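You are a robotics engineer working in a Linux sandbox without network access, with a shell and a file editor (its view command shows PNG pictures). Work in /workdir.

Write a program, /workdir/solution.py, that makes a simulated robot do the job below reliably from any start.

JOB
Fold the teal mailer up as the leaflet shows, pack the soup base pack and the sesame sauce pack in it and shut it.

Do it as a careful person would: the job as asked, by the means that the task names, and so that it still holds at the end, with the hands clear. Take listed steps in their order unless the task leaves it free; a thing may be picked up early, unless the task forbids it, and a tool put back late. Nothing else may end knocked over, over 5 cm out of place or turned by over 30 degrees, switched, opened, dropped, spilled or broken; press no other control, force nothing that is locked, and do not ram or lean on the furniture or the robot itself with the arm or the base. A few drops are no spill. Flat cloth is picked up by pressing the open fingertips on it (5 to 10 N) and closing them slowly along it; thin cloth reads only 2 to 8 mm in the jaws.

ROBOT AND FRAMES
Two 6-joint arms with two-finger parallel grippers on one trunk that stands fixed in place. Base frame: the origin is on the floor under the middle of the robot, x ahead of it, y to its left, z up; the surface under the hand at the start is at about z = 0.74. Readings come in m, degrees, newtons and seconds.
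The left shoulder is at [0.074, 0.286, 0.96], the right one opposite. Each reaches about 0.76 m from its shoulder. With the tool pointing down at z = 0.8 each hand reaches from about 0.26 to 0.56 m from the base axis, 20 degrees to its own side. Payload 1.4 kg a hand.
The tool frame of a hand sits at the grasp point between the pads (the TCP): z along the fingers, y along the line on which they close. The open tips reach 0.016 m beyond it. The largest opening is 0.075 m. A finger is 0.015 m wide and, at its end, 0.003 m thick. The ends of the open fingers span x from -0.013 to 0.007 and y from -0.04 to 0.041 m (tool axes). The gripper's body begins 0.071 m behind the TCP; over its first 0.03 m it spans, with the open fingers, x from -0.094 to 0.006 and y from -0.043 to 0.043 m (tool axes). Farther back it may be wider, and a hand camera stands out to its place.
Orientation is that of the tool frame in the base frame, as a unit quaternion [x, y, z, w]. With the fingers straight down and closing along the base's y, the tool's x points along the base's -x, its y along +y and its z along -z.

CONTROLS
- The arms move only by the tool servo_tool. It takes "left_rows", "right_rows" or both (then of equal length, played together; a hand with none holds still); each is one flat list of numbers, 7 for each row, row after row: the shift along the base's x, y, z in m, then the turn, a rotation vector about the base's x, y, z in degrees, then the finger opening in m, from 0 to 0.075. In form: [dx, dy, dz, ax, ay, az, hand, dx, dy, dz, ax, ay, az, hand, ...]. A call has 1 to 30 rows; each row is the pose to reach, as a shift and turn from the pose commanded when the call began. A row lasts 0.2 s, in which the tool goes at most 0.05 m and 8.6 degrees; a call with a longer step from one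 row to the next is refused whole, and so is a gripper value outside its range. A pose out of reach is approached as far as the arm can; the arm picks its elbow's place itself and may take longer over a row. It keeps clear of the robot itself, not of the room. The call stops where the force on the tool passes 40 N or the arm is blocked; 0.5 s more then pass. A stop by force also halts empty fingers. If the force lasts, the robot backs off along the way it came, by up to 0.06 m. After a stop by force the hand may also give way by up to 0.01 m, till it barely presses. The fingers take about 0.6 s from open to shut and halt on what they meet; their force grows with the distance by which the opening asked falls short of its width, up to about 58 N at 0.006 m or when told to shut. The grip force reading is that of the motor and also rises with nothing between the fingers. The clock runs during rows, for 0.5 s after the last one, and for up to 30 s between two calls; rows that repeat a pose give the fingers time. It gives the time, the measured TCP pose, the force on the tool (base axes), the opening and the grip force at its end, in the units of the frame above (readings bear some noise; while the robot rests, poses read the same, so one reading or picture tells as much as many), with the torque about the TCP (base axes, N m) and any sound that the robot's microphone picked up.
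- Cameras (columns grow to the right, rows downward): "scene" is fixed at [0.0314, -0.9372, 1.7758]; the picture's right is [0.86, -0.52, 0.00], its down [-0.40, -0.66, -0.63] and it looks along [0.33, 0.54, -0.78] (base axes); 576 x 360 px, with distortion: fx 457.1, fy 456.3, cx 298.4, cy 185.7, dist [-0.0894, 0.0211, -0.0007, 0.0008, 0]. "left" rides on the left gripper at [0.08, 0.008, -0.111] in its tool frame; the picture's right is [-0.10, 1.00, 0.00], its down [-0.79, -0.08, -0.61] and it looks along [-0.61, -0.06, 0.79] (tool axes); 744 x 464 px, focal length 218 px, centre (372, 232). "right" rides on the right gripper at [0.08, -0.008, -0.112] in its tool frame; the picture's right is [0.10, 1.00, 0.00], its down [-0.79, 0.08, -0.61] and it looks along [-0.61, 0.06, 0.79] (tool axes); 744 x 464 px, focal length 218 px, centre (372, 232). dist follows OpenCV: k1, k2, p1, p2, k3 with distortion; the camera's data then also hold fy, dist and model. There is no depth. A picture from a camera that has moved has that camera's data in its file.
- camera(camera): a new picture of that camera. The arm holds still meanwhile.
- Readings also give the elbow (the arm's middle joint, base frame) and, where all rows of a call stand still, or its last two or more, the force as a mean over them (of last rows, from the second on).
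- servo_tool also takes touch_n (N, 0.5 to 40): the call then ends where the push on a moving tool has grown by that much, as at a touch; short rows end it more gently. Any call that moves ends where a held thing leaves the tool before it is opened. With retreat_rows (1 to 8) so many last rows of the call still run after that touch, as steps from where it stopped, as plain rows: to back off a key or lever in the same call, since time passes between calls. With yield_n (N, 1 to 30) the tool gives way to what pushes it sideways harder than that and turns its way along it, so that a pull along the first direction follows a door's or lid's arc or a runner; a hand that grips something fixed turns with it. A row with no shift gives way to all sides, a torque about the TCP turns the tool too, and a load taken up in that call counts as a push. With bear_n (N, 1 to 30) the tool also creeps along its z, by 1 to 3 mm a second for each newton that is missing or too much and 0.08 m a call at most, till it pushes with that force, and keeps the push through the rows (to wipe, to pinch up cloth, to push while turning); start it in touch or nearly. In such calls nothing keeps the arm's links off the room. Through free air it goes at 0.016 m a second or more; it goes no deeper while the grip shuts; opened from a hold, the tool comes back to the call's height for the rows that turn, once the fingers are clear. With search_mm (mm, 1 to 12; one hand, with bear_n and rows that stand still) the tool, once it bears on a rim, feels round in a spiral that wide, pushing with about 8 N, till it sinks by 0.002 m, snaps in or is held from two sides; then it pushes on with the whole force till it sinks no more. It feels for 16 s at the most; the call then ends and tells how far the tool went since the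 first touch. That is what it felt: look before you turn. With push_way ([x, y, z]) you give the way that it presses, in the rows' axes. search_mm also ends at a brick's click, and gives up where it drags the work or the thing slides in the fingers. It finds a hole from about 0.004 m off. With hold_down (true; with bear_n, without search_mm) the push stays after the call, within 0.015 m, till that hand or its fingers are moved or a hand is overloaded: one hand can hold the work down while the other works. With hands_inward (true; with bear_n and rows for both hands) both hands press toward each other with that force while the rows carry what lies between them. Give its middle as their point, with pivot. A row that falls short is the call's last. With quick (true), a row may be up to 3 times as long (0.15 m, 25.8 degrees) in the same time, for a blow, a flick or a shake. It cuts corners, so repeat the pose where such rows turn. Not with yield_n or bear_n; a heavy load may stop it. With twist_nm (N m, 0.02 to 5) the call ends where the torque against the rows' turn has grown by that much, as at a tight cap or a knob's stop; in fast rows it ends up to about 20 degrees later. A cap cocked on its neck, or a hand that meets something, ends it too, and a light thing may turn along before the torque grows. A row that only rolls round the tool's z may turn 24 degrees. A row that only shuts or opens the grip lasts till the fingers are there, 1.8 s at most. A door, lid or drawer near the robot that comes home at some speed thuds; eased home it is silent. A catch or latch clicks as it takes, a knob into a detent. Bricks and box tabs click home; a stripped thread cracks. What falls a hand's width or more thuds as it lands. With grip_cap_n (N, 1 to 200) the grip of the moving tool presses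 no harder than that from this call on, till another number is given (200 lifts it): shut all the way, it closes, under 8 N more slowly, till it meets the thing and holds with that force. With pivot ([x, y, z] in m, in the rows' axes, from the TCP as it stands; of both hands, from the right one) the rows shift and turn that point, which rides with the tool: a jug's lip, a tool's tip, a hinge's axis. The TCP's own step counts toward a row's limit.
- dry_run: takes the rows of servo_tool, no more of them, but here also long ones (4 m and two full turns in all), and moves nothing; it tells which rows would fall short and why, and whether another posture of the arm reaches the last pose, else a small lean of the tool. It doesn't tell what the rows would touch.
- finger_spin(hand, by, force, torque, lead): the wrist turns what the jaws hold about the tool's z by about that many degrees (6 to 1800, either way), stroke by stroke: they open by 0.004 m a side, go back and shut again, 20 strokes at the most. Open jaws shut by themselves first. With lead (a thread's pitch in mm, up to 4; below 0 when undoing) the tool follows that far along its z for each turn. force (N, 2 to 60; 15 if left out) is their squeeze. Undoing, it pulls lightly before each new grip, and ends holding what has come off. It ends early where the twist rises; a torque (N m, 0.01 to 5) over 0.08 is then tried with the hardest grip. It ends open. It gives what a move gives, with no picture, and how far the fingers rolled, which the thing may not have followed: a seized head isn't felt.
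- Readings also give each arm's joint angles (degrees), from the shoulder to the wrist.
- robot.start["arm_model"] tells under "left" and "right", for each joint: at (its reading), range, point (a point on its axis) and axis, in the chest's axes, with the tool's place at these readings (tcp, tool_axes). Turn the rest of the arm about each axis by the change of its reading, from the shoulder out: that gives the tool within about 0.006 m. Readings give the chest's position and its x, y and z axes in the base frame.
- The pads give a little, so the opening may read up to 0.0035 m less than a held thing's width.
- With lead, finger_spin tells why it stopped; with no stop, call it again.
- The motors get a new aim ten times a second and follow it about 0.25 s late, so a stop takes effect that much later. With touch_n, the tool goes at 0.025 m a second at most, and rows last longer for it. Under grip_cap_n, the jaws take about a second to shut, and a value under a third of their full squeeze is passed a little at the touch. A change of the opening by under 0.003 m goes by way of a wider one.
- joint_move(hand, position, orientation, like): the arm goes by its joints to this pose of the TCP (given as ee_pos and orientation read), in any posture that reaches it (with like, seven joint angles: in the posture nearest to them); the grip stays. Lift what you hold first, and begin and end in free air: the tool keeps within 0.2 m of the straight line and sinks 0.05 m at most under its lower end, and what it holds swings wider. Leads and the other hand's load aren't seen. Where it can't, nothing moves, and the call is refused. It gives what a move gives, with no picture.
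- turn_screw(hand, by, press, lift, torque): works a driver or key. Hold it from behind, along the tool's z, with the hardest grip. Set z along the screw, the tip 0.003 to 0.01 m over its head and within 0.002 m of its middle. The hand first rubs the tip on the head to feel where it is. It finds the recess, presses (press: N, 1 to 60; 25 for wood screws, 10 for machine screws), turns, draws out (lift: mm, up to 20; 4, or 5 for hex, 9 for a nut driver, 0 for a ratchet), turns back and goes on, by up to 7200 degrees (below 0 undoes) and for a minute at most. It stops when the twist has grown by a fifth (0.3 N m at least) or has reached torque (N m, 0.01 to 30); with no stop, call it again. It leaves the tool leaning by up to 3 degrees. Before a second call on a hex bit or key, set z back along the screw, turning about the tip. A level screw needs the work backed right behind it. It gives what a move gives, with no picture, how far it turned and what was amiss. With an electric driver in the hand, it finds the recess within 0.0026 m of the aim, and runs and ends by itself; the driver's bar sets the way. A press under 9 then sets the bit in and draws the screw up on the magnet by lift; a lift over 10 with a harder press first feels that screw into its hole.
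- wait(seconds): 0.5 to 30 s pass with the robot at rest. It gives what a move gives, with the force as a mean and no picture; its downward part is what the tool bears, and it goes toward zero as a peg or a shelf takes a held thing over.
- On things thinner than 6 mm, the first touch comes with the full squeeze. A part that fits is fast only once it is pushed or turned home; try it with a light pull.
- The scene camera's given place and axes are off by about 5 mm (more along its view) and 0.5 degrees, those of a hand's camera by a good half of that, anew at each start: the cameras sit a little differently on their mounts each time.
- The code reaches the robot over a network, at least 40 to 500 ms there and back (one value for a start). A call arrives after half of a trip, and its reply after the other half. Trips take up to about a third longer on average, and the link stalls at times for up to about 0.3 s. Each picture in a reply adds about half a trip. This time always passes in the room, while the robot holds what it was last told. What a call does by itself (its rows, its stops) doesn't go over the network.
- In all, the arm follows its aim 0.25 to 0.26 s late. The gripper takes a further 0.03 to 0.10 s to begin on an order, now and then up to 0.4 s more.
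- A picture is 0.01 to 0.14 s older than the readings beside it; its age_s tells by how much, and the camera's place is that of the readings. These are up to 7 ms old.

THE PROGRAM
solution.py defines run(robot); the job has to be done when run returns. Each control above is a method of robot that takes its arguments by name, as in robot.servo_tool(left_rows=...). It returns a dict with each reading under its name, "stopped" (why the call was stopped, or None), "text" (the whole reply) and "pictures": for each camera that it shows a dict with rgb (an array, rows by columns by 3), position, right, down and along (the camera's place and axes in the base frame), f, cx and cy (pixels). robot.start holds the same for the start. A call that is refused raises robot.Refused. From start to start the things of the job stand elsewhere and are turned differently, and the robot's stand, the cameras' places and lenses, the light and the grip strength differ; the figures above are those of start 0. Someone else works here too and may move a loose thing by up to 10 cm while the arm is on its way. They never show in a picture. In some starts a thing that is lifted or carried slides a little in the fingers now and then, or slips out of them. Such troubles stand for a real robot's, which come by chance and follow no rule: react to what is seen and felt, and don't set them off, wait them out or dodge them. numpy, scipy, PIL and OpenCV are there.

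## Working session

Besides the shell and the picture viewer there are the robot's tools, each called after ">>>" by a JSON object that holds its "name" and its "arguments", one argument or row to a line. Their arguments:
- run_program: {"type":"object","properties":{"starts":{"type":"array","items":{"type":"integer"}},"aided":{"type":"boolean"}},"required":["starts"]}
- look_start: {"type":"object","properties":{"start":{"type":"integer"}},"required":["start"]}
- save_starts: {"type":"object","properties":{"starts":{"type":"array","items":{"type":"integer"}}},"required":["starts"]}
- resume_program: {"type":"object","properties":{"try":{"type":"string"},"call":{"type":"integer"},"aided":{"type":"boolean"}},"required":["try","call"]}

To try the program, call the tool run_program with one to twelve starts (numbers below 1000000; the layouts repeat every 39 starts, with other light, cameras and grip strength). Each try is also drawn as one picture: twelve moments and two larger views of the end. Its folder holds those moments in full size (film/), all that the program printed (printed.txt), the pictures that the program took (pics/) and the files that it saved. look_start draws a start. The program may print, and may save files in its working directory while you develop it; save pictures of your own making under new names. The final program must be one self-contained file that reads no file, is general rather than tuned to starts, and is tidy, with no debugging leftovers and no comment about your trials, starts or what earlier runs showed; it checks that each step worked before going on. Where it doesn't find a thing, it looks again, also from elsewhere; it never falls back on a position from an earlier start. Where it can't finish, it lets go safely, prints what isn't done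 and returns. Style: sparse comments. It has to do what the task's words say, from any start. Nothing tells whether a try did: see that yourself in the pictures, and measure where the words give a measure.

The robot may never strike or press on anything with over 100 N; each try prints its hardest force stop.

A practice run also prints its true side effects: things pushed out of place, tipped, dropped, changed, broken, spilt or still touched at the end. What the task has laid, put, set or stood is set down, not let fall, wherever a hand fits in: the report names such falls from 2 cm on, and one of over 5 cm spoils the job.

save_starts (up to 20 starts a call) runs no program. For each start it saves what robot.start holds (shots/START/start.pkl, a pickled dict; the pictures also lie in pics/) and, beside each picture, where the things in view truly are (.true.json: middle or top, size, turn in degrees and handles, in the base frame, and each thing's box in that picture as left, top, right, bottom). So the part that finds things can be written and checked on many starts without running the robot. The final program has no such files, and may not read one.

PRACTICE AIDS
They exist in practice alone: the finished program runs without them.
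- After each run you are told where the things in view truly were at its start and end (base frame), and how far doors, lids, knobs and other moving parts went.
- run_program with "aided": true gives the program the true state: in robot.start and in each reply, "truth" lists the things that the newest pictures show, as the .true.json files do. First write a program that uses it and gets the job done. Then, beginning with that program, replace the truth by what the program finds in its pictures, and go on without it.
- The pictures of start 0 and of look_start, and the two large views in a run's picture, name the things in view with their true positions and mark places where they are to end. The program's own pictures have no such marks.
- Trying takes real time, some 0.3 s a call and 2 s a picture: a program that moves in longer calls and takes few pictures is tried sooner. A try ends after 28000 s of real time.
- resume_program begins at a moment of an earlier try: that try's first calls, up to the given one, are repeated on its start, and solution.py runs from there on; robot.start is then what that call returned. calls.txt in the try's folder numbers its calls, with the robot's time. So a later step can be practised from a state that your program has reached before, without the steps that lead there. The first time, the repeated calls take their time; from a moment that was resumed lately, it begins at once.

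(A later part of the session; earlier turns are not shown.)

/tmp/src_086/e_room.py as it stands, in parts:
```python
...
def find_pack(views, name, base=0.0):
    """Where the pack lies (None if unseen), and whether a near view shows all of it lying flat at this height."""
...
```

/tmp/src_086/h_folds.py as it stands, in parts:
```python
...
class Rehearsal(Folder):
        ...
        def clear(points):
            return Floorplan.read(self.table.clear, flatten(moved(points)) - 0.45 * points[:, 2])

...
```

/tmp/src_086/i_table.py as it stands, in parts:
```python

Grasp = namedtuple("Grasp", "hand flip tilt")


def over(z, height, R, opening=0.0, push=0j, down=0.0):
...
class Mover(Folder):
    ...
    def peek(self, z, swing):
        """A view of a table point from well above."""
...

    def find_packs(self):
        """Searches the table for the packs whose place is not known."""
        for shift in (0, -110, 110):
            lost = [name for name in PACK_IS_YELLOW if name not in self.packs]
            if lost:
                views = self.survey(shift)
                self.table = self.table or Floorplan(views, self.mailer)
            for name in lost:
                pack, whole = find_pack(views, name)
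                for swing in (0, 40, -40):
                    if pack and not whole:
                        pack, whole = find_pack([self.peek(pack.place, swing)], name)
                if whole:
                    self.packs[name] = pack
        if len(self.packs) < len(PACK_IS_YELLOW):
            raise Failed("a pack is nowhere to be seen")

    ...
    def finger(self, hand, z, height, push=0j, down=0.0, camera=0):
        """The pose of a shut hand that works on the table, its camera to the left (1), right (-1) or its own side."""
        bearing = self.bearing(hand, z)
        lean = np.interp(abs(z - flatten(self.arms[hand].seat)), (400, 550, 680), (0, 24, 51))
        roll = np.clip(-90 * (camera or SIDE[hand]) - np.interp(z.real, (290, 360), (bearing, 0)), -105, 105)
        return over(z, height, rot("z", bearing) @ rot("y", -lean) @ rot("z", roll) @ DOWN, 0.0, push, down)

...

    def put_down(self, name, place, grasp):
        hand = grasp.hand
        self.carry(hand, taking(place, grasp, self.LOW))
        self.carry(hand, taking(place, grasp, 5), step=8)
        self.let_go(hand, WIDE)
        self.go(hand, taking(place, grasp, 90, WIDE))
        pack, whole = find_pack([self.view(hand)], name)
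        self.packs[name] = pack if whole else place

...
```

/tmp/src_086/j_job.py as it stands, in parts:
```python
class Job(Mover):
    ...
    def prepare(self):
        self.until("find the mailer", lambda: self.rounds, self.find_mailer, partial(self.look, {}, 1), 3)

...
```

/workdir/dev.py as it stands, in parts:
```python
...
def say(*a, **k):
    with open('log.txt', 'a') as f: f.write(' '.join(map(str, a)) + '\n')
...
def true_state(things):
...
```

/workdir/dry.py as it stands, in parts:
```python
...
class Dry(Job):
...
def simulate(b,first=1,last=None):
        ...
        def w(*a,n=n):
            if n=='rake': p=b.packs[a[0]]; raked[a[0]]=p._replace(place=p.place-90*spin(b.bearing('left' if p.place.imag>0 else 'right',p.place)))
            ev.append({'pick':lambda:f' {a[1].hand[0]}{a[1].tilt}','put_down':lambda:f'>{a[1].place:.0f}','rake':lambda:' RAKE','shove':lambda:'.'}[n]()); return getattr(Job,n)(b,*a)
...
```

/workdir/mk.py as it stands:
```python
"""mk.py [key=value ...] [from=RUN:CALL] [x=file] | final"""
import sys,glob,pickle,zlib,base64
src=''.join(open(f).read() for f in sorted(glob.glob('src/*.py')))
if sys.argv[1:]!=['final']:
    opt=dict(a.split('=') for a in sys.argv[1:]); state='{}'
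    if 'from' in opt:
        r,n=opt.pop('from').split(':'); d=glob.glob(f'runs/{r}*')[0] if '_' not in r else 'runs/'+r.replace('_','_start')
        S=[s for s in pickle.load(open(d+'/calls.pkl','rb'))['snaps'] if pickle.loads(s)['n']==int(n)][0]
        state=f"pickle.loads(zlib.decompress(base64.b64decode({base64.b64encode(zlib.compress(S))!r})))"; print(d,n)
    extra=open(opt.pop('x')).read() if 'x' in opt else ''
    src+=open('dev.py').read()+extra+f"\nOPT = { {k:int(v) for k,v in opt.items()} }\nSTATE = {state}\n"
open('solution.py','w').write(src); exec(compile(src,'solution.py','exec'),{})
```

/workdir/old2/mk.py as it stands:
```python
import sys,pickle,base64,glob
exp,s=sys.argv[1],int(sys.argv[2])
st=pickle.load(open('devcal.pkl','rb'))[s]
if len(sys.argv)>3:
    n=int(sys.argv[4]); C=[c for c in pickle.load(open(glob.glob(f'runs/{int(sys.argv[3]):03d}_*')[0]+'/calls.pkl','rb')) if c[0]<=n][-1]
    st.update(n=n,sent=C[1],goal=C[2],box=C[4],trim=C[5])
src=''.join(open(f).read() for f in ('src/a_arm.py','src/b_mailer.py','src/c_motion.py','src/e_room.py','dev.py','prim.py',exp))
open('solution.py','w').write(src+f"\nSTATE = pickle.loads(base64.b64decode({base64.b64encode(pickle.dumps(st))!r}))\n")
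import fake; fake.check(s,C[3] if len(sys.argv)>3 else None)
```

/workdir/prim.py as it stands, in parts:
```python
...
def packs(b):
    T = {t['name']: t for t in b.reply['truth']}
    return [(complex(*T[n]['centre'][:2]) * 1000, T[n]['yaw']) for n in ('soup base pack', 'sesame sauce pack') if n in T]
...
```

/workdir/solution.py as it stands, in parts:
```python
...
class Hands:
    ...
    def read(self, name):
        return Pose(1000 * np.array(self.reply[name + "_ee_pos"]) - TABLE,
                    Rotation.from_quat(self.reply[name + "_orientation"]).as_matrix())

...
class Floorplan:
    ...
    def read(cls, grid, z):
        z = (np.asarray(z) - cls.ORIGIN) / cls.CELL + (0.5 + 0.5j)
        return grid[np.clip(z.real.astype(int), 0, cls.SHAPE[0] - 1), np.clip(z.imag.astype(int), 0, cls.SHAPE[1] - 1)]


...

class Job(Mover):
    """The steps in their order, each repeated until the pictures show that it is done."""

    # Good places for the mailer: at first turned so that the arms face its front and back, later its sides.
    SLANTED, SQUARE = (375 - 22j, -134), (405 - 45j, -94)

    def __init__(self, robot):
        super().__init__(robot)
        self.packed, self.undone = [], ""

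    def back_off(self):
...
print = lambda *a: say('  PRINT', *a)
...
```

```bash
cd /workdir && python3 - <<'E'
s=open('runs/085_start292/solution.py').read()
a=s.index('\n\nGrasp = namedtuple'); b=s.index('\n\nclass Job(Mover)')
open('/tmp/i_085.py','w').write(s[a:b])
E
diff /tmp/i_085.py src/i_table.py; grep -n "def approach" -B2 -A22 src/*.py | cut -d- -f3- ; grep -n "def view" -A16 src/f_eyes.py
```

```text
71,73c71,75
<     def hits_box(self, hand, pose):
<         above = pose._replace(p=pose.p + (0, 0, 15))
<         return self.locked and self.arms[hand].clearance(above, dots(self.mailer.polygons())) < 4
---
>     def collides(self, hand, pose):
>         """Whether hand or arm would meet the folded box or the robot's own plate."""
>         arm, above = self.arms[hand], pose._replace(p=pose.p + (0, 0, 15))
>         return (self.locked and arm.clearance(above, dots(self.mailer.polygons())) < 4
>                 or arm.clearance(Pose(*arm.chain(arm.aim(pose))[:2], pose.opening), SHELF_EDGE, -np.inf) < 0)
77c79
<         arm = self.arms[hand]
---
>         arm, above = self.arms[hand], pose._replace(p=pose.p + (0, 0, 85))
79,83c81
<         if stretched or not self.reaches(hand, [pose, pose._replace(p=pose.p + (0, 0, 85))], 3):
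<             return False
<         if self.hits_box(hand, pose):
<             return False
<         if arm.clearance(Pose(*arm.chain(arm.aim(pose))[:2], pose.opening), SHELF_EDGE, -np.inf) < 0:
---
>         if stretched or not self.reaches(hand, [pose, above], 3) or self.collides(hand, pose):
150,151c148,149
<     def finger(self, hand, z, height, push=0j, down=0.0):
<         """The pose of a shut hand that works on the table with its fingertips."""
---
>     def finger(self, hand, z, height, push=0j, down=0.0, camera=0):
>         """The pose of a shut hand that works on the table, its camera to the left (1), right (-1) or its own side."""
154c152
<         roll = np.clip(-90 * SIDE[hand] - np.interp(z.real, (290, 360), (bearing, 0)), -105, 105)
---
>         roll = np.clip(-90 * (camera or SIDE[hand]) - np.interp(z.real, (290, 360), (bearing, 0)), -105, 105)
156a155,171
>     def strokes(self, pack):
>         """Strokes of a fingertip that would slide the pack toward the arms and into the open, each with its worth."""
>         from_packs, table = self.from_packs(), self.table
>         space = np.min([table.on_table, table.clear, from_packs + 20, 200 - reach(Floorplan.cells()) / 4], 0)
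>         for hand, face, slant, gap in product(SIDE, range(4), (0, -20, 20), (26, 14, -15)):
>             way, edge = spin(pack.yaw + 90 * face + slant), PACK_SIZE[face % 2] / 2 / cos(slant)
>             ends = pack.place + way * (vec(0, 120) - edge - gap)
>             aside = (way / spin(self.bearing(hand, pack.place))).imag
>             finger = partial(self.finger, hand, camera=round(aside))
>             poses = [finger(z, 3, down=3) for z in ends]
>             room = Floorplan.read(space, pack.place + way * vec(0, 30, 60, 90))
>             if (room.min() > room[0] - 6 and Floorplan.read(table.clear, ends).min() > 25
>                     and Floorplan.read(from_packs, ends).min() > 15 and self.reaches(hand, poses, 0)
>                     and not any(self.collides(hand, pose) for pose in poses)):
>                 stretch = np.abs(ends - flatten(self.arms[hand].seat)).max()
>                 yield room[-1] + gap / 2 - abs(slant) / 10 - stretch / 100, hand, finger, ends[0], way
> 
158,176c173,175
<         """Slides a pack that no hand can take: toward the nearer arm if it is far, else lengthwise into the open."""
<         pack = self.packs.pop(name)
<         hand = nearer_hand(pack.place)
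<         finger = partial(self.finger, hand)
<         space = np.min([self.table.on_table, self.table.clear, self.from_packs() + 20], 0)
< 
<         def room(out):
<             return Floorplan.read(space, pack.place - 100 * out)
< 
<         def free(z):
<             pose = finger(z, 3, down=3)
<             return (self.reaches(hand, [pose], 0) and Floorplan.read(self.table.clear, z) > 25
<                     and not self.hits_box(hand, pose))
< 
<         ends = [spin(self.bearing(hand, pack.place))] if reach(pack.place) > 480 else spin(pack.yaw + vec(0, 180))
<         strokes = ((z, out) for out in sorted(ends, key=room, reverse=True) if room(out) > 20 for z in
<                    pack.place + out * np.arange(((corners(pack) - pack.place) / out).real.max() + 22, -35, -4))
<         start, out = next(((z, out) for z, out in strokes if free(z) and free(z - 120 * out)), (None, None))
<         if start is None:
---
>         """Moves a pack that no hand can take where it lies."""
>         strokes = sorted(self.strokes(self.packs.pop(name)), key=lambda stroke: -stroke[0])
>         if not strokes:
178c177,178
<         self.approach(hand, finger(start - 80 * out, 70))
---
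>         _, hand, finger, start, way = strokes[0]
>         self.approach(hand, backed(finger(start, 40), 60))
180,181c180,181
<         self.go(hand, finger(start, 3, down=3), finger(start - 120 * out, 3, -3 * out, 3), step=8)
<         self.go(hand, finger(start - 115 * out, 5), finger(start - 115 * out, 80))
---
>         self.go(hand, finger(start, 3, down=3), finger(start + 120 * way, 3, 3 * way, 3), step=8)
>         self.go(hand, finger(start + 115 * way, 5), backed(finger(start + 115 * way, 40), 50))
        self.enter({name: self.parked(name) for name in names})

src/f_eyes.py:61:    def approach(self, name, pose):
        """Takes one hand to a pose, and the other out of its way."""
        aside = np.interp(-SIDE[name] * pose.p[1], (90, 190), (0, 38))
        self.enter({name: pose, OTHER[name]: self.parked(OTHER[name], aside)})

    def survey(self, shift=0.0):
        """Views of the whole table."""
        views = []
        for x, y, z, tilt in ((280, 230, 220, -5), (330, 150, 250, 20)):
            self.enter({name: tip_at((x, y * s - 60 + shift, z), rot("y", -tilt) @ DOWN, WIDE)
                        for name, s in SIDE.items()})
            views += [self.view(name) for name in SIDE]
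        self.park(*SIDE)
        return views + [self.view("scene")]

    def look(self, ranges, pairs=2):
        """Finds the mailer's pose and its folds. Those in ranges may have changed by much."""
        x, y = np.clip((self.mailer["x"], self.mailer["y"]), (340, -100), (420, 50))
        views = []
        for ahead, out, height, lean, pitch in self.LOOKOUTS:
            with suppress(Failed):
                self.enter({name: tip_at((max(x + ahead, 300), y + s * out, height),
                                         rot("y", -pitch) @ rot("x", -s * lean) @ DOWN, WIDE)

        self.move({name: [pose] for name, pose in poses.items()})

src/h_folds.py:406:    def approach(self, name, pose):
        self.go(name, pose)

    def reaches(self, *_):
        return False

    def miss(self, name):
        return np.zeros(3)

    def succeed(self, *_):
        return True

    settle = wait = pinch = seat_tab = succeed

    def margins(self, z, yaw):
        """For each place, the least slack of a joint or, at 3 mm a degree, of the room on the table."""
        turned = spin(yaw - self.ideal[1])[:, None]
        margins = [26 - 2 * np.abs(np.angle(turned, deg=True))]

        def moved(points):
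            return raised(z[:, None] + turned * (flatten(points) - self.ideal[0]), points[:, 2])

        def clear(points):
14:    def view(self, name):
15-        self.come_to_rest()
16-        picture = self.robot.camera(camera=name)["pictures"][name]
17-        if name in SIDE:
18-            pose = self.arms[name].camera(self.angles(name), self.goal[name][3:])
19-        else:
20-            pose = 1000 * vec(*picture["position"]) - TABLE, vec(*(picture[k] for k in ("right", "down", "along"))).T
21-        return View(picture, pose, [part for hand, arm in self.arms.items()
22-                                    for part in arm.parts(self.pose(hand))[hand == name:]])
23-
24-    def obstacles(self):
25-        return np.concatenate([SHELF_EDGE, *(dots(mailer.polygons()) for mailer in self.mailer.stances())])
26-
27-    def route(self, name, end):
28-        """The shortest of some ways to a pose on which the hand keeps clear of everything."""
29-        arm, start, obstacles = self.arms[name], Pose(*self.goal[name][:3]), self.obstacles()
30-        ends = [(pose, arm.clearance(pose, obstacles) - 3) for pose in (start, end)]
--
94:    def viewpoints(self, name, count):
95-        """Poses with very different wrist angles from which the hand's camera sees the blank."""
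96-        arm, random, (B, origin) = self.arms[name], self.random, self.mailer.frame()
97-        middle, far = origin + B @ (0, 45, 0), np.concatenate(self.mailer.polygons())[:, 0].max()
98-        poses, angles = [], []
99-        for _ in range(1500):
100-            tilt, lean, roll, distance = random.uniform((-30, -50, -105, 230), (60, 50, 105, 350))
101-            R = rot("z", heading(middle - arm.seat)) @ rot("y", -tilt) @ rot("x", lean) @ rot("z", roll) @ DOWN
102-            p = middle - R @ (distance * vec(-sin(17), 0, cos(17)) + arm.mount[0]) + random.uniform(-35, 35, 3)
103-            q = arm.solve(p, R)
104-            if arm.slack(q) > 12:
105-                body = np.concatenate(arm.parts(Pose(p, R, WIDE))[:5])
106-                if body[:, 2].min() > 65 and 185 < body[:, 0].min() and body[:, 0].max() < far:
107-                    poses.append(Pose(p, R, WIDE))
108-                    angles.append(q * (1, 1, 1, 1, 1, 0.6))
109-        gaps, chosen = np.full(len(poses), np.inf), []
110-        for _ in range(min(count, len(poses))):
```

```bash
cd /workdir && python3 - <<'E'
s=open('src/i_table.py').read(); o=open('/tmp/i_085.py').read()
a=s.index('    def finger('); b=s.index('    def put_down(')
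new=o[o.index('    def finger('):o.index('    def put_down(')].replace('hits_box','collides')
new=new.replace("        pack = self.packs.pop(name)\n","        self.look_at(name, self.packs[name].place)\n        pack = self.packs.pop(name)\n")
s=s[:a]+new+s[b:]
old='''                pack, whole = find_pack(views, name)
                for swing in (0, 40, -40):
                    if pack and not whole:
                        pack, whole = find_pack([self.peek(pack.place, swing)], name)
                if whole:
                    self.packs[name] = pack
'''
assert old in s
s=s.replace(old,'''                pack, whole = find_pack(views, name)
                if whole:
                    self.packs[name] = pack
                elif pack:
                    self.look_at(name, pack.place)
''')
s=s.replace('''    def find_packs(self):
''','''    def look_at(self, name, z):
        """Looks at the pack near this point from several sides, until one view shows all of it."""
        for swing in (0, 40, -40):
            pack, whole = find_pack([self.peek(z, swing)], name)
            if whole:
                self.packs[name] = pack
                break
            z = pack.place if pack else z

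    def find_packs(self):
''')
open('src/i_table.py','w').write(s)
E
diff /tmp/i_085.py src/i_table.py | head -80
cat > faults3.py <<'E'

def main(b):
    b.prepare(); b.clear()
    say('END', true_state(b.robot.truth)[1])
    raise Quit
E
python3 mk.py x=faults3.py
```

```text
47a48,56
>     def look_at(self, name, z):
>         """Looks at the pack near this point from several sides, until one view shows all of it."""
>         for swing in (0, 40, -40):
>             pack, whole = find_pack([self.peek(z, swing)], name)
>             if whole:
>                 self.packs[name] = pack
>                 break
>             z = pack.place if pack else z
> 
57,59d65
<                 for swing in (0, 40, -40):
<                     if pack and not whole:
<                         pack, whole = find_pack([self.peek(pack.place, swing)], name)
61a68,69
>                 elif pack:
>                     self.look_at(name, pack.place)
71,73c79,83
<     def hits_box(self, hand, pose):
<         above = pose._replace(p=pose.p + (0, 0, 15))
<         return self.locked and self.arms[hand].clearance(above, dots(self.mailer.polygons())) < 4
---
>     def collides(self, hand, pose):
>         """Whether hand or arm would meet the folded box or the robot's own plate."""
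>         arm, above = self.arms[hand], pose._replace(p=pose.p + (0, 0, 15))
>         return (self.locked and arm.clearance(above, dots(self.mailer.polygons())) < 4
>                 or arm.clearance(Pose(*arm.chain(arm.aim(pose))[:2], pose.opening), SHELF_EDGE, -np.inf) < 0)
77c87
<         arm = self.arms[hand]
---
>         arm, above = self.arms[hand], pose._replace(p=pose.p + (0, 0, 85))
79,83c89
<         if stretched or not self.reaches(hand, [pose, pose._replace(p=pose.p + (0, 0, 85))], 3):
<             return False
<         if self.hits_box(hand, pose):
<             return False
<         if arm.clearance(Pose(*arm.chain(arm.aim(pose))[:2], pose.opening), SHELF_EDGE, -np.inf) < 0:
---
>         if stretched or not self.reaches(hand, [pose, above], 3) or self.collides(hand, pose):
158a165
>         self.look_at(name, self.packs[name].place)
170c177
<                     and not self.hits_box(hand, pose))
---
>                     and not self.collides(hand, pose))
```

```bash
cd /workdir && python3 mk.py final && awk 'length>120' solution.py | wc -l && python3 - <<'E'
import ast,re,collections
s=open('solution.py').read(); t=ast.parse(s); w=collections.Counter(re.findall(r'\w+',s))
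names=set()
for n in ast.walk(t):
    if isinstance(n,(ast.FunctionDef,ast.ClassDef)): names.add(n.name)
    elif isinstance(n,ast.Name) and isinstance(n.ctx,ast.Store): names.add(n.id)
    elif isinstance(n,ast.Attribute) and isinstance(n.ctx,ast.Store): names.add(n.attr)
    elif isinstance(n,ast.alias): names.add(n.asname or n.name)
print([n for n in names if w[n]<2])
E
sed -i "s/raked\[a\[0\]\]=p._replace(place=p.place-90\*spin(b.bearing('left' if p.place.imag>0 else 'right',p.place)))/b.look_at=lambda *a:0; raked[a[0]]=p._replace(place=p.place-90*spin(b.bearing('left' if p.place.imag>0 else 'right',p.place)))/" dry.py; python3 dry.py 2 19 14 15; cp solution.py finals/v2.py; cp -r src /tmp/src_087
```

```text
0
['__missing__', 'run']
19  r8>390-640j RAKE r42>350-720j 29 246 2
14  r0>420-450j RAKE l-10>395+15j r8>345-550j 39 310 3
15  l8>380+0j r8>420-480j l42>380+0j r8>345-570j 41 257 2
```

>>> {"name": "run_program", "arguments": {
  "starts": [292,404,409,412,421,423,424,427,430,435,438,446]
}}

```text
start 292: the program ran to its end; ended at 1281 s after 645 calls; force stops 0; side effects: none; picture: runs/087_start292/film.png
truly, at the start (base frame, m): teal mailer middle [0.492, -0.311, 0.741], turned -108.0 degrees; soup base pack middle [0.402, -0.041, 0.748], turned 55.0 degrees; teal mailer inside top [0.495, -0.312, 0.743], turned -108.0 degrees; sesame sauce pack middle [0.688, 0.005, 0.748], turned -2.0 degrees; teal mailer right inner wall middle [0.436, -0.485, 0.741], turned to -0.0 degrees (shut 90.0, open 0.0); teal mailer right wall top middle [0.446, -0.455, 0.741], turned to -0.0 degrees (shut 90.0, open 0.0); teal mailer right front ear middle [0.383, -0.389, 0.741], turned to -0.0 degrees (shut 90.0, open 0.0); teal mailer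 right outer wall middle [0.456, -0.424, 0.741], turned to -0.0 degrees (shut 90.0, open 0.0); teal mailer right back ear middle [0.535, -0.438, 0.741], turned to 0.0 degrees (shut 90.0, open 0.0); teal mailer front wall middle [0.415, -0.287, 0.741], turned to 0.0 degrees (shut 90.0, open 0.0); red t-shirt middle [0.54, -0.858, 0.766], its own corners (two of the hem, then the upper outer ends) [[0.485, -0.881, 0.746], [0.511, -0.834, 0.742], [0.55, -0.892, 0.741], [0.539, -0.712, 0.747]], the middle of its top edge [0.58, -0.82, 0.742], 20% lying open
truly, at the end (base frame, m): teal mailer right wall top middle [0.428, -0.123, 0.801], turned to 80.6 degrees (shut 90.0, open 0.0); teal mailer left wall top middle [0.439, 0.047, 0.801], turned to 79.1 degrees (shut 90.0, open 0.0); teal mailer left front ear middle [0.407, 0.049, 0.772], turned to 89.4 degrees (shut 90.0, open 0.0); teal mailer right front ear middle [0.395, -0.12, 0.772], turned to 89.4 degrees (shut 90.0, open 0.0); teal mailer right lid wing middle [0.429, -0.115, 0.777], turned to 90.2 degrees (shut 90.0, open 0.0); teal mailer right outer wall middle [0.427, -0.126, 0.771], turned to 89.6 degrees (shut 90.0, open 0.0); teal mailer right inner wall middle [0.428, -0.119, 0.773], turned to 98.7 degrees (shut 90.0, open 0.0); teal mailer left lid wing middle [0.44, 0.039, 0.777], turned to 89.0 degrees (shut 90.0, open 0.0); teal mailer left inner wall middle [0.439, 0.043, 0.773], turned to 100.1 degrees (shut 90.0, open 0.0); teal mailer left outer wall middle [0.44, 0.051, 0.771], turned to 89.6 degrees (shut 90.0, open 0.0); teal mailer lid middle [0.434, -0.038, 0.798], turned to 91.4 degrees (shut 90.0, open 0.0); teal mailer front wall middle [0.379, -0.034, 0.77], turned to 83.1 degrees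 (shut 90.0, open 0.0); teal mailer tuck flap middle [0.385, -0.034, 0.77], turned to 88.0 degrees (shut 90.0, open 0.0); teal mailer back wall middle [0.484, -0.041, 0.771], turned to 91.3 degrees (shut 90.0, open 0.0)
truly, parts that move: teal mailer right inner wall turns from 90 (shut) to 0 (open) degrees: -0 at the start, -0 to 109.1 on the way, 98.7 at the end; teal mailer right wall top turns from 90 (shut) to 0 (open) degrees: -0 at the start, -0.1 to 97.2 on the way, 80.6 at the end; teal mailer right front ear turns from 90 (shut) to 0 (open) degrees: -0 at the start, -11.2 to 146.6 on the way, 89.4 at the end; teal mailer right outer wall turns from 90 (shut) to 0 (open) degrees: -0 at the start, -0 to 90.4 on the way, 89.6 at the end; teal mailer right back ear turns from 90 (shut) to 0 (open) degrees: 0 at the start, -1.1 to 148.4 on the way, 89.5 at the end; teal mailer front wall turns from 90 (shut) to 0 (open) degrees: 0 at the start, -0.1 to 141.8 on the way, 83.1 at the end; teal mailer left front ear turns from 90 (shut) to 0 (open) degrees: -0 at the start, -11.2 to 149.8 on the way, 89.4 at the end; teal mailer left outer wall turns from 90 (shut) to 0 (open) degrees: -0 at the start, -0 to 90.4 on the way, 89.6 at the end
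Trying to set the packs aside: the sesame sauce pack lies elsewhere
The mailer is folded, packed and shut.

start 404: the program ran to its end; ended at 1327 s after 621 calls; force stops 0; side effects: none; picture: runs/087_start404/film.png
truly, at the start (base frame, m): teal mailer middle [0.342, -0.126, 0.741], turned -67.0 degrees; soup base pack middle [0.349, 0.14, 0.748], turned -9.0 degrees; teal mailer inside top [0.345, -0.124, 0.743], turned -67.0 degrees; sesame sauce pack middle [0.649, 0.102, 0.748], turned 94.0 degrees; teal mailer front wall middle [0.267, -0.157, 0.741], turned to 0.0 degrees (shut 90.0, open 0.0); teal mailer left front ear middle [0.227, -0.058, 0.741], turned to -0.0 degrees (shut 90.0, open 0.0); teal mailer back wall middle [0.416, -0.094, 0.741], turned to -0.0 degrees (shut 90.0, open 0.0); teal mailer left outer wall middle [0.296, -0.017, 0.741], turned to -0.0 degrees (shut 90.0, open 0.0); teal mailer right front ear middle [0.31, -0.256, 0.741], turned to -0.0 degrees (shut 90.0, open 0.0); teal mailer right outer wall middle [0.387, -0.235, 0.741], turned to -0.0 degrees (shut 90.0, open 0.0); teal mailer left wall top middle [0.283, 0.013, 0.741], turned to -0.0 degrees (shut 90.0, open 0.0); teal mailer left back ear middle [0.373, 0.004, 0.741], turned to 0.0 degrees (shut 90.0, open 0.0); teal mailer right back ear middle [0.457, -0.194, 0.741], turned to 0.0 degrees (shut 90.0, open 0.0); teal mailer right wall top middle [0.4, -0.265, 0.741], turned to -0.0 degrees (shut 90.0, open 0.0); teal mailer left inner wall middle [0.271, 0.042, 0.741], turned to -0.0 degrees (shut 90.0, open 0.0); teal mailer right inner wall middle [0.413, -0.294, 0.741], turned to -0.0 degrees (shut 90.0, open 0.0)
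truly, at the end (base frame, m): teal mailer middle [0.425, -0.043, 0.741], turned -94.0 degrees; teal mailer right wall top middle [0.419, -0.128, 0.801], turned to 79.0 degrees (shut 90.0, open 0.0); teal mailer left wall top middle [0.431, 0.042, 0.801], turned to 80.6 degrees (shut 90.0, open 0.0); teal mailer left front ear middle [0.399, 0.044, 0.772], turned to 89.4 degrees (shut 90.0, open 0.0); teal mailer right front ear middle [0.387, -0.126, 0.772], turned to 89.4 degrees (shut 90.0, open 0.0); teal mailer right lid wing middle [0.421, -0.119, 0.777], turned to 90.4 degrees (shut 90.0, open 0.0); teal mailer left lid wing middle [0.431, 0.034, 0.777], turned to 89.0 degrees (shut 90.0, open 0.0); teal mailer right inner wall middle [0.419, -0.124, 0.773], turned to 100.2 degrees (shut 90.0, open 0.0); teal mailer right outer wall middle [0.419, -0.131, 0.771], turned to 89.6 degrees (shut 90.0, open 0.0); teal mailer left inner wall middle [0.43, 0.038, 0.773], turned to 98.6 degrees (shut 90.0, open 0.0); teal mailer left outer wall middle [0.431, 0.046, 0.771], turned to 89.6 degrees (shut 90.0, open 0.0); teal mailer lid middle [0.425, -0.043, 0.798], turned to 91.3 degrees (shut 90.0, open 0.0); teal mailer front wall middle [0.37, -0.039, 0.771], turned to 83.9 degrees (shut 90.0, open 0.0); teal mailer tuck flap middle [0.376, -0.039, 0.77], turned to 88.1 degrees (shut 90.0, open 0.0); teal mailer back wall middle [0.476, -0.046, 0.771], turned to 91.3 degrees (shut 90.0, open 0.0); leaflet middle [0.782, -0.179, 0.873], turned -88.0 degrees
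truly, parts that move: teal mailer front wall turns from 90 (shut) to 0 (open) degrees: 0 at the start, -0.1 to 141.1 on the way, 83.9 at the end; teal mailer left front ear turns from 90 (shut) to 0 (open) degrees: -0 at the start, -9.6 to 147.3 on the way, 89.4 at the end; teal mailer back wall turns from 90 (shut) to 0 (open) degrees: -0 at the start, -0 to 91.3 on the way, 91.3 at the end; teal mailer left outer wall turns from 90 (shut) to 0 (open) degrees: -0 at the start, -0 to 90.4 on the way, 89.6 at the end; teal mailer right front ear turns from 90 (shut) to 0 (open) degrees: -0 at the start, -9.6 to 147.6 on the way, 89.4 at the end; teal mailer right outer wall turns from 90 (shut) to 0 (open) degrees: -0 at the start, -0 to 90.4 on the way, 89.6 at the end; teal mailer left wall top turns from 90 (shut) to 0 (open) degrees: -0 at the start, -0.2 to 97.8 on the way, 80.6 at the end; teal mailer left back ear turns from 90 (shut) to 0 (open) degrees: 0 at the start, -4.3 to 141.4 on the way, 89.5 at the end
The mailer is folded, packed and shut.

start 409: the program ran to its end; ended at 1477 s after 769 calls; force stops 0; side effects: none; picture: runs/087_start409/film.png
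truly, at the start (base frame, m): teal mailer middle [0.492, -0.311, 0.741], turned -108.0 degrees; soup base pack middle [0.402, -0.041, 0.748], turned 55.0 degrees; teal mailer inside top [0.495, -0.312, 0.743], turned -108.0 degrees; sesame sauce pack middle [0.688, 0.005, 0.748], turned -2.0 degrees; teal mailer right front ear middle [0.383, -0.389, 0.741], turned to -0.0 degrees (shut 90.0, open 0.0); teal mailer front wall middle [0.415, -0.287, 0.741], turned to 0.0 degrees (shut 90.0, open 0.0); teal mailer right outer wall middle [0.456, -0.424, 0.741], turned to -0.0 degrees (shut 90.0, open 0.0); teal mailer right wall top middle [0.446, -0.455, 0.741], turned to -0.0 degrees (shut 90.0, open 0.0); teal mailer right inner wall middle [0.436, -0.485, 0.741], turned to -0.0 degrees (shut 90.0, open 0.0); teal mailer left front ear middle [0.449, -0.185, 0.741], turned to -0.0 degrees (shut 90.0, open 0.0); teal mailer right back ear middle [0.535, -0.438, 0.741], turned to 0.0 degrees (shut 90.0, open 0.0); teal mailer back wall middle [0.569, -0.336, 0.741], turned to -0.0 degrees (shut 90.0, open 0.0); teal mailer left outer wall middle [0.528, -0.199, 0.741], turned to -0.0 degrees (shut 90.0, open 0.0); teal mailer left wall top middle [0.538, -0.168, 0.741], turned to -0.0 degrees (shut 90.0, open 0.0); teal mailer left back ear middle [0.6, -0.233, 0.741], turned to 0.0 degrees (shut 90.0, open 0.0); teal mailer left inner wall middle [0.548, -0.137, 0.741], turned to -0.0 degrees (shut 90.0, open 0.0)
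truly, at the end (base frame, m): teal mailer middle [0.432, -0.034, 0.741], turned -94.0 degrees; teal mailer right wall top middle [0.426, -0.119, 0.801], turned to 80.6 degrees (shut 90.0, open 0.0); teal mailer left wall top middle [0.437, 0.051, 0.801], turned to 79.5 degrees (shut 90.0, open 0.0); teal mailer left front ear middle [0.405, 0.053, 0.772], turned to 89.4 degrees (shut 90.0, open 0.0); teal mailer right front ear middle [0.393, -0.117, 0.772], turned to 89.4 degrees (shut 90.0, open 0.0); teal mailer right lid wing middle [0.427, -0.11, 0.777], turned to 91.6 degrees (shut 90.0, open 0.0); teal mailer left lid wing middle [0.438, 0.043, 0.777], turned to 89.9 degrees (shut 90.0, open 0.0); teal mailer right outer wall middle [0.425, -0.122, 0.771], turned to 89.6 degrees (shut 90.0, open 0.0); teal mailer right inner wall middle [0.426, -0.115, 0.773], turned to 98.6 degrees (shut 90.0, open 0.0); teal mailer left inner wall middle [0.437, 0.047, 0.773], turned to 99.7 degrees (shut 90.0, open 0.0); teal mailer left outer wall middle [0.438, 0.054, 0.771], turned to 89.6 degrees (shut 90.0, open 0.0); teal mailer lid middle [0.432, -0.034, 0.798], turned to 91.4 degrees (shut 90.0, open 0.0); teal mailer front wall middle [0.376, -0.03, 0.77], turned to 82.4 degrees (shut 90.0, open 0.0); teal mailer tuck flap middle [0.383, -0.031, 0.77], turned to 88.0 degrees (shut 90.0, open 0.0); teal mailer back wall middle [0.482, -0.038, 0.771], turned to 91.3 degrees (shut 90.0, open 0.0)
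truly, parts that move: teal mailer right front ear turns from 90 (shut) to 0 (open) degrees: -0 at the start, -9.9 to 148.6 on the way, 89.4 at the end; teal mailer front wall turns from 90 (shut) to 0 (open) degrees: 0 at the start, 0 to 141.3 on the way, 82.4 at the end; teal mailer right outer wall turns from 90 (shut) to 0 (open) degrees: -0 at the start, -0 to 90.4 on the way, 89.6 at the end; teal mailer right wall top turns from 90 (shut) to 0 (open) degrees: -0 at the start, -0.1 to 96.7 on the way, 80.6 at the end; teal mailer right inner wall turns from 90 (shut) to 0 (open) degrees: -0 at the start, -0 to 108.5 on the way, 98.6 at the end; teal mailer left front ear turns from 90 (shut) to 0 (open) degrees: -0 at the start, -9.9 to 150.9 on the way, 89.4 at the end; teal mailer right back ear turns from 90 (shut) to 0 (open) degrees: 0 at the start, -1 to 144.2 on the way, 89.5 at the end; teal mailer back wall turns from 90 (shut) to 0 (open) degrees: -0 at the start, -0 to 91.3 on the way, 91.3 at the end
The mailer is folded, packed and shut.

start 412: the program ran to its end; ended at 1127 s after 582 calls; force stops 0; side effects: none; picture: runs/087_start412/film.png
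truly, at the start (base frame, m): teal mailer middle [0.383, -0.143, 0.741], turned -102.0 degrees; soup base pack middle [0.399, 0.137, 0.748], turned -157.0 degrees; teal mailer inside top [0.387, -0.144, 0.743], turned -102.0 degrees; sesame sauce pack middle [0.575, 0.073, 0.748], turned -116.0 degrees; teal mailer front wall middle [0.304, -0.126, 0.741], turned to 0.0 degrees (shut 90.0, open 0.0); teal mailer right front ear middle [0.282, -0.232, 0.741], turned to -0.0 degrees (shut 90.0, open 0.0); teal mailer left front ear middle [0.327, -0.021, 0.741], turned to -0.0 degrees (shut 90.0, open 0.0); teal mailer right outer wall middle [0.358, -0.259, 0.741], turned to -0.0 degrees (shut 90.0, open 0.0); teal mailer left outer wall middle [0.407, -0.028, 0.741], turned to -0.0 degrees (shut 90.0, open 0.0); teal mailer back wall middle [0.462, -0.16, 0.741], turned to -0.0 degrees (shut 90.0, open 0.0); teal mailer right wall top middle [0.351, -0.291, 0.741], turned to -0.0 degrees (shut 90.0, open 0.0); teal mailer left wall top middle [0.414, 0.004, 0.741], turned to -0.0 degrees (shut 90.0, open 0.0); teal mailer right back ear middle [0.438, -0.265, 0.741], turned to 0.0 degrees (shut 90.0, open 0.0); teal mailer right inner wall middle [0.344, -0.322, 0.741], turned to -0.0 degrees (shut 90.0, open 0.0); teal mailer left back ear middle [0.483, -0.055, 0.741], turned to 0.0 degrees (shut 90.0, open 0.0); teal mailer left inner wall middle [0.421, 0.036, 0.741], turned to -0.0 degrees (shut 90.0, open 0.0)
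truly, at the end (base frame, m): teal mailer middle [0.424, -0.049, 0.741], turned -95.0 degrees; teal mailer right wall top middle [0.416, -0.134, 0.801], turned to 80.8 degrees (shut 90.0, open 0.0); teal mailer left wall top middle [0.432, 0.036, 0.801], turned to 81.2 degrees (shut 90.0, open 0.0); teal mailer left front ear middle [0.4, 0.039, 0.772], turned to 89.6 degrees (shut 90.0, open 0.0); teal mailer right front ear middle [0.384, -0.131, 0.772], turned to 89.4 degrees (shut 90.0, open 0.0); teal mailer right lid wing middle [0.418, -0.126, 0.777], turned to 90.7 degrees (shut 90.0, open 0.0); teal mailer left lid wing middle [0.433, 0.028, 0.777], turned to 89.0 degrees (shut 90.0, open 0.0); teal mailer right inner wall middle [0.417, -0.13, 0.773], turned to 98.4 degrees (shut 90.0, open 0.0); teal mailer right outer wall middle [0.416, -0.137, 0.771], turned to 89.6 degrees (shut 90.0, open 0.0); teal mailer left inner wall middle [0.432, 0.032, 0.773], turned to 98.0 degrees (shut 90.0, open 0.0); teal mailer left outer wall middle [0.433, 0.039, 0.771], turned to 89.6 degrees (shut 90.0, open 0.0); teal mailer lid middle [0.425, -0.049, 0.798], turned to 91.4 degrees (shut 90.0, open 0.0); teal mailer front wall middle [0.369, -0.044, 0.77], turned to 82.5 degrees (shut 90.0, open 0.0); teal mailer tuck flap middle [0.375, -0.044, 0.77], turned to 88.0 degrees (shut 90.0, open 0.0); teal mailer back wall middle [0.475, -0.054, 0.771], turned to 91.3 degrees (shut 90.0, open 0.0); leaflet middle [0.766, -0.157, 0.873], turned -93.0 degrees
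truly, parts that move: teal mailer front wall turns from 90 (shut) to 0 (open) degrees: 0 at the start, 0 to 141.7 on the way, 82.5 at the end; teal mailer right front ear turns from 90 (shut) to 0 (open) degrees: -0 at the start, -10.9 to 150.4 on the way, 89.4 at the end; teal mailer left front ear turns from 90 (shut) to 0 (open) degrees: -0 at the start, -10.9 to 147 on the way, 89.6 at the end; teal mailer right outer wall turns from 90 (shut) to 0 (open) degrees: -0 at the start, -0 to 90.4 on the way, 89.6 at the end; teal mailer left outer wall turns from 90 (shut) to 0 (open) degrees: -0 at the start, -0.2 to 90.4 on the way, 89.6 at the end; teal mailer back wall turns from 90 (shut) to 0 (open) degrees: -0 at the start, -0 to 91.3 on the way, 91.3 at the end; teal mailer right wall top turns from 90 (shut) to 0 (open) degrees: -0 at the start, -0.1 to 97.7 on the way, 80.8 at the end; teal mailer left wall top turns from 90 (shut) to 0 (open) degrees: -0 at the start, -0.2 to 98 on the way, 81.2 at the end
The mailer is folded, packed and shut.

start 421: the program ran to its end; ended at 1111 s after 584 calls; force stops 0; side effects: none; picture: runs/087_start421/film.png
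truly, at the start (base frame, m): teal mailer middle [0.449, -0.082, 0.741], turned -135.0 degrees; soup base pack middle [0.397, 0.208, 0.748], turned -100.0 degrees; teal mailer inside top [0.452, -0.085, 0.743], turned -135.0 degrees; sesame sauce pack middle [0.612, 0.193, 0.748], turned -66.0 degrees; red t-shirt middle [0.44, -0.658, 0.766], its own corners (two of the hem, then the upper outer ends) [[0.385, -0.681, 0.746], [0.411, -0.634, 0.742], [0.45, -0.692, 0.741], [0.439, -0.512, 0.747]], the middle of its top edge [0.48, -0.62, 0.742], 20% lying open; teal mailer right inner wall middle [0.32, -0.211, 0.741], turned to -0.0 degrees (shut 90.0, open 0.0); teal mailer right wall top middle [0.343, -0.189, 0.741], turned to -0.0 degrees (shut 90.0, open 0.0); teal mailer right back ear middle [0.43, -0.214, 0.741], turned to 0.0 degrees (shut 90.0, open 0.0); teal mailer right lid wing middle [0.493, -0.265, 0.741], turned to 0.0 degrees (shut 90.0, open 0.0); teal mailer right outer wall middle [0.366, -0.166, 0.741], turned to -0.0 degrees (shut 90.0, open 0.0); teal mailer right front ear middle [0.317, -0.102, 0.741], turned to -0.0 degrees (shut 90.0, open 0.0)
truly, at the end (base frame, m): teal mailer left wall top middle [0.434, 0.042, 0.801], turned to 79.0 degrees (shut 90.0, open 0.0); teal mailer right wall top middle [0.43, -0.128, 0.801], turned to 80.3 degrees (shut 90.0, open 0.0); teal mailer left front ear middle [0.401, 0.043, 0.772], turned to 89.4 degrees (shut 90.0, open 0.0); teal mailer right front ear middle [0.398, -0.127, 0.772], turned to 89.4 degrees (shut 90.0, open 0.0); teal mailer left lid wing middle [0.435, 0.034, 0.777], turned to 89.0 degrees (shut 90.0, open 0.0); teal mailer right lid wing middle [0.431, -0.12, 0.777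], turned to 89.9 degrees (shut 90.0, open 0.0); teal mailer left inner wall middle [0.434, 0.038, 0.773], turned to 100.2 degrees (shut 90.0, open 0.0); teal mailer left outer wall middle [0.434, 0.046, 0.771], turned to 89.6 degrees (shut 90.0, open 0.0); teal mailer right inner wall middle [0.43, -0.124, 0.773], turned to 98.9 degrees (shut 90.0, open 0.0); teal mailer right outer wall middle [0.43, -0.131, 0.771], turned to 89.6 degrees (shut 90.0, open 0.0); teal mailer lid middle [0.432, -0.043, 0.798], turned to 91.4 degrees (shut 90.0, open 0.0); teal mailer front wall middle [0.377, -0.042, 0.77], turned to 83.4 degrees (shut 90.0, open 0.0); teal mailer tuck flap middle [0.383, -0.042, 0.77], turned to 88.0 degrees (shut 90.0, open 0.0); teal mailer back wall middle [0.483, -0.044, 0.771], turned to 91.3 degrees (shut 90.0, open 0.0); leaflet middle [0.794, 0.037, 0.873], turned -93.0 degrees
truly, parts that move: teal mailer right inner wall turns from 90 (shut) to 0 (open) degrees: -0 at the start, -0 to 109.1 on the way, 98.9 at the end; teal mailer right wall top turns from 90 (shut) to 0 (open) degrees: -0 at the start, -0 to 97.3 on the way, 80.3 at the end; teal mailer right back ear turns from 90 (shut) to 0 (open) degrees: 0 at the start, -1 to 140.8 on the way, 89.4 at the end; teal mailer right lid wing turns from 90 (shut) to 0 (open) degrees: 0 at the start, 0 to 153.9 on the way, 89.9 at the end; teal mailer right outer wall turns from 90 (shut) to 0 (open) degrees: -0 at the start, -0 to 90.4 on the way, 89.6 at the end; teal mailer right front ear turns from 90 (shut) to 0 (open) degrees: -0 at the start, -10 to 150.7 on the way, 89.4 at the end; teal mailer left front ear turns from 90 (shut) to 0 (open) degrees: -0 at the start, -10 to 147 on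 the way, 89.4 at the end; teal mailer front wall turns from 90 (shut) to 0 (open) degrees: 0 at the start, -0.1 to 141.3 on the way, 83.4 at the end
The mailer is folded, packed and shut.

start 423: the program ran to its end; ended at 1469 s after 674 calls; force stops 0; side effects: none; picture: runs/087_start423/film.png
truly, at the start (base frame, m): teal mailer middle [0.262, -0.098, 0.741], turned -123.0 degrees; soup base pack middle [0.263, 0.189, 0.748], turned -10.0 degrees; teal mailer inside top [0.265, -0.1, 0.743], turned -123.0 degrees; sesame sauce pack middle [0.471, 0.162, 0.748], turned -120.0 degrees; teal mailer back wall middle [0.33, -0.142, 0.741], turned to -0.0 degrees (shut 90.0, open 0.0); teal mailer left back ear middle [0.387, -0.051, 0.741], turned to 0.0 degrees (shut 90.0, open 0.0); teal mailer left outer wall middle [0.326, 0.001, 0.741], turned to -0.0 degrees (shut 90.0, open 0.0); teal mailer lid middle [0.397, -0.185, 0.741], turned to -0.0 degrees (shut 90.0, open 0.0); teal mailer left lid wing middle [0.45, -0.102, 0.741], turned to 0.0 degrees (shut 90.0, open 0.0); teal mailer left wall top middle [0.343, 0.029, 0.741], turned to -0.0 degrees (shut 90.0, open 0.0); teal mailer front wall middle [0.194, -0.055, 0.741], turned to 0.0 degrees (shut 90.0, open 0.0); teal mailer right back ear middle [0.271, -0.232, 0.741], turned to 0.0 degrees (shut 90.0, open 0.0); teal mailer left front ear middle [0.253, 0.035, 0.741], turned to -0.0 degrees (shut 90.0, open 0.0); teal mailer right outer wall middle [0.198, -0.198, 0.741], turned to -0.0 degrees (shut 90.0, open 0.0); teal mailer left inner wall middle [0.361, 0.056, 0.741], turned to -0.0 degrees (shut 90.0, open 0.0); teal mailer right lid wing middle [0.344, -0.268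, 0.741], turned to 0.0 degrees (shut 90.0, open 0.0)
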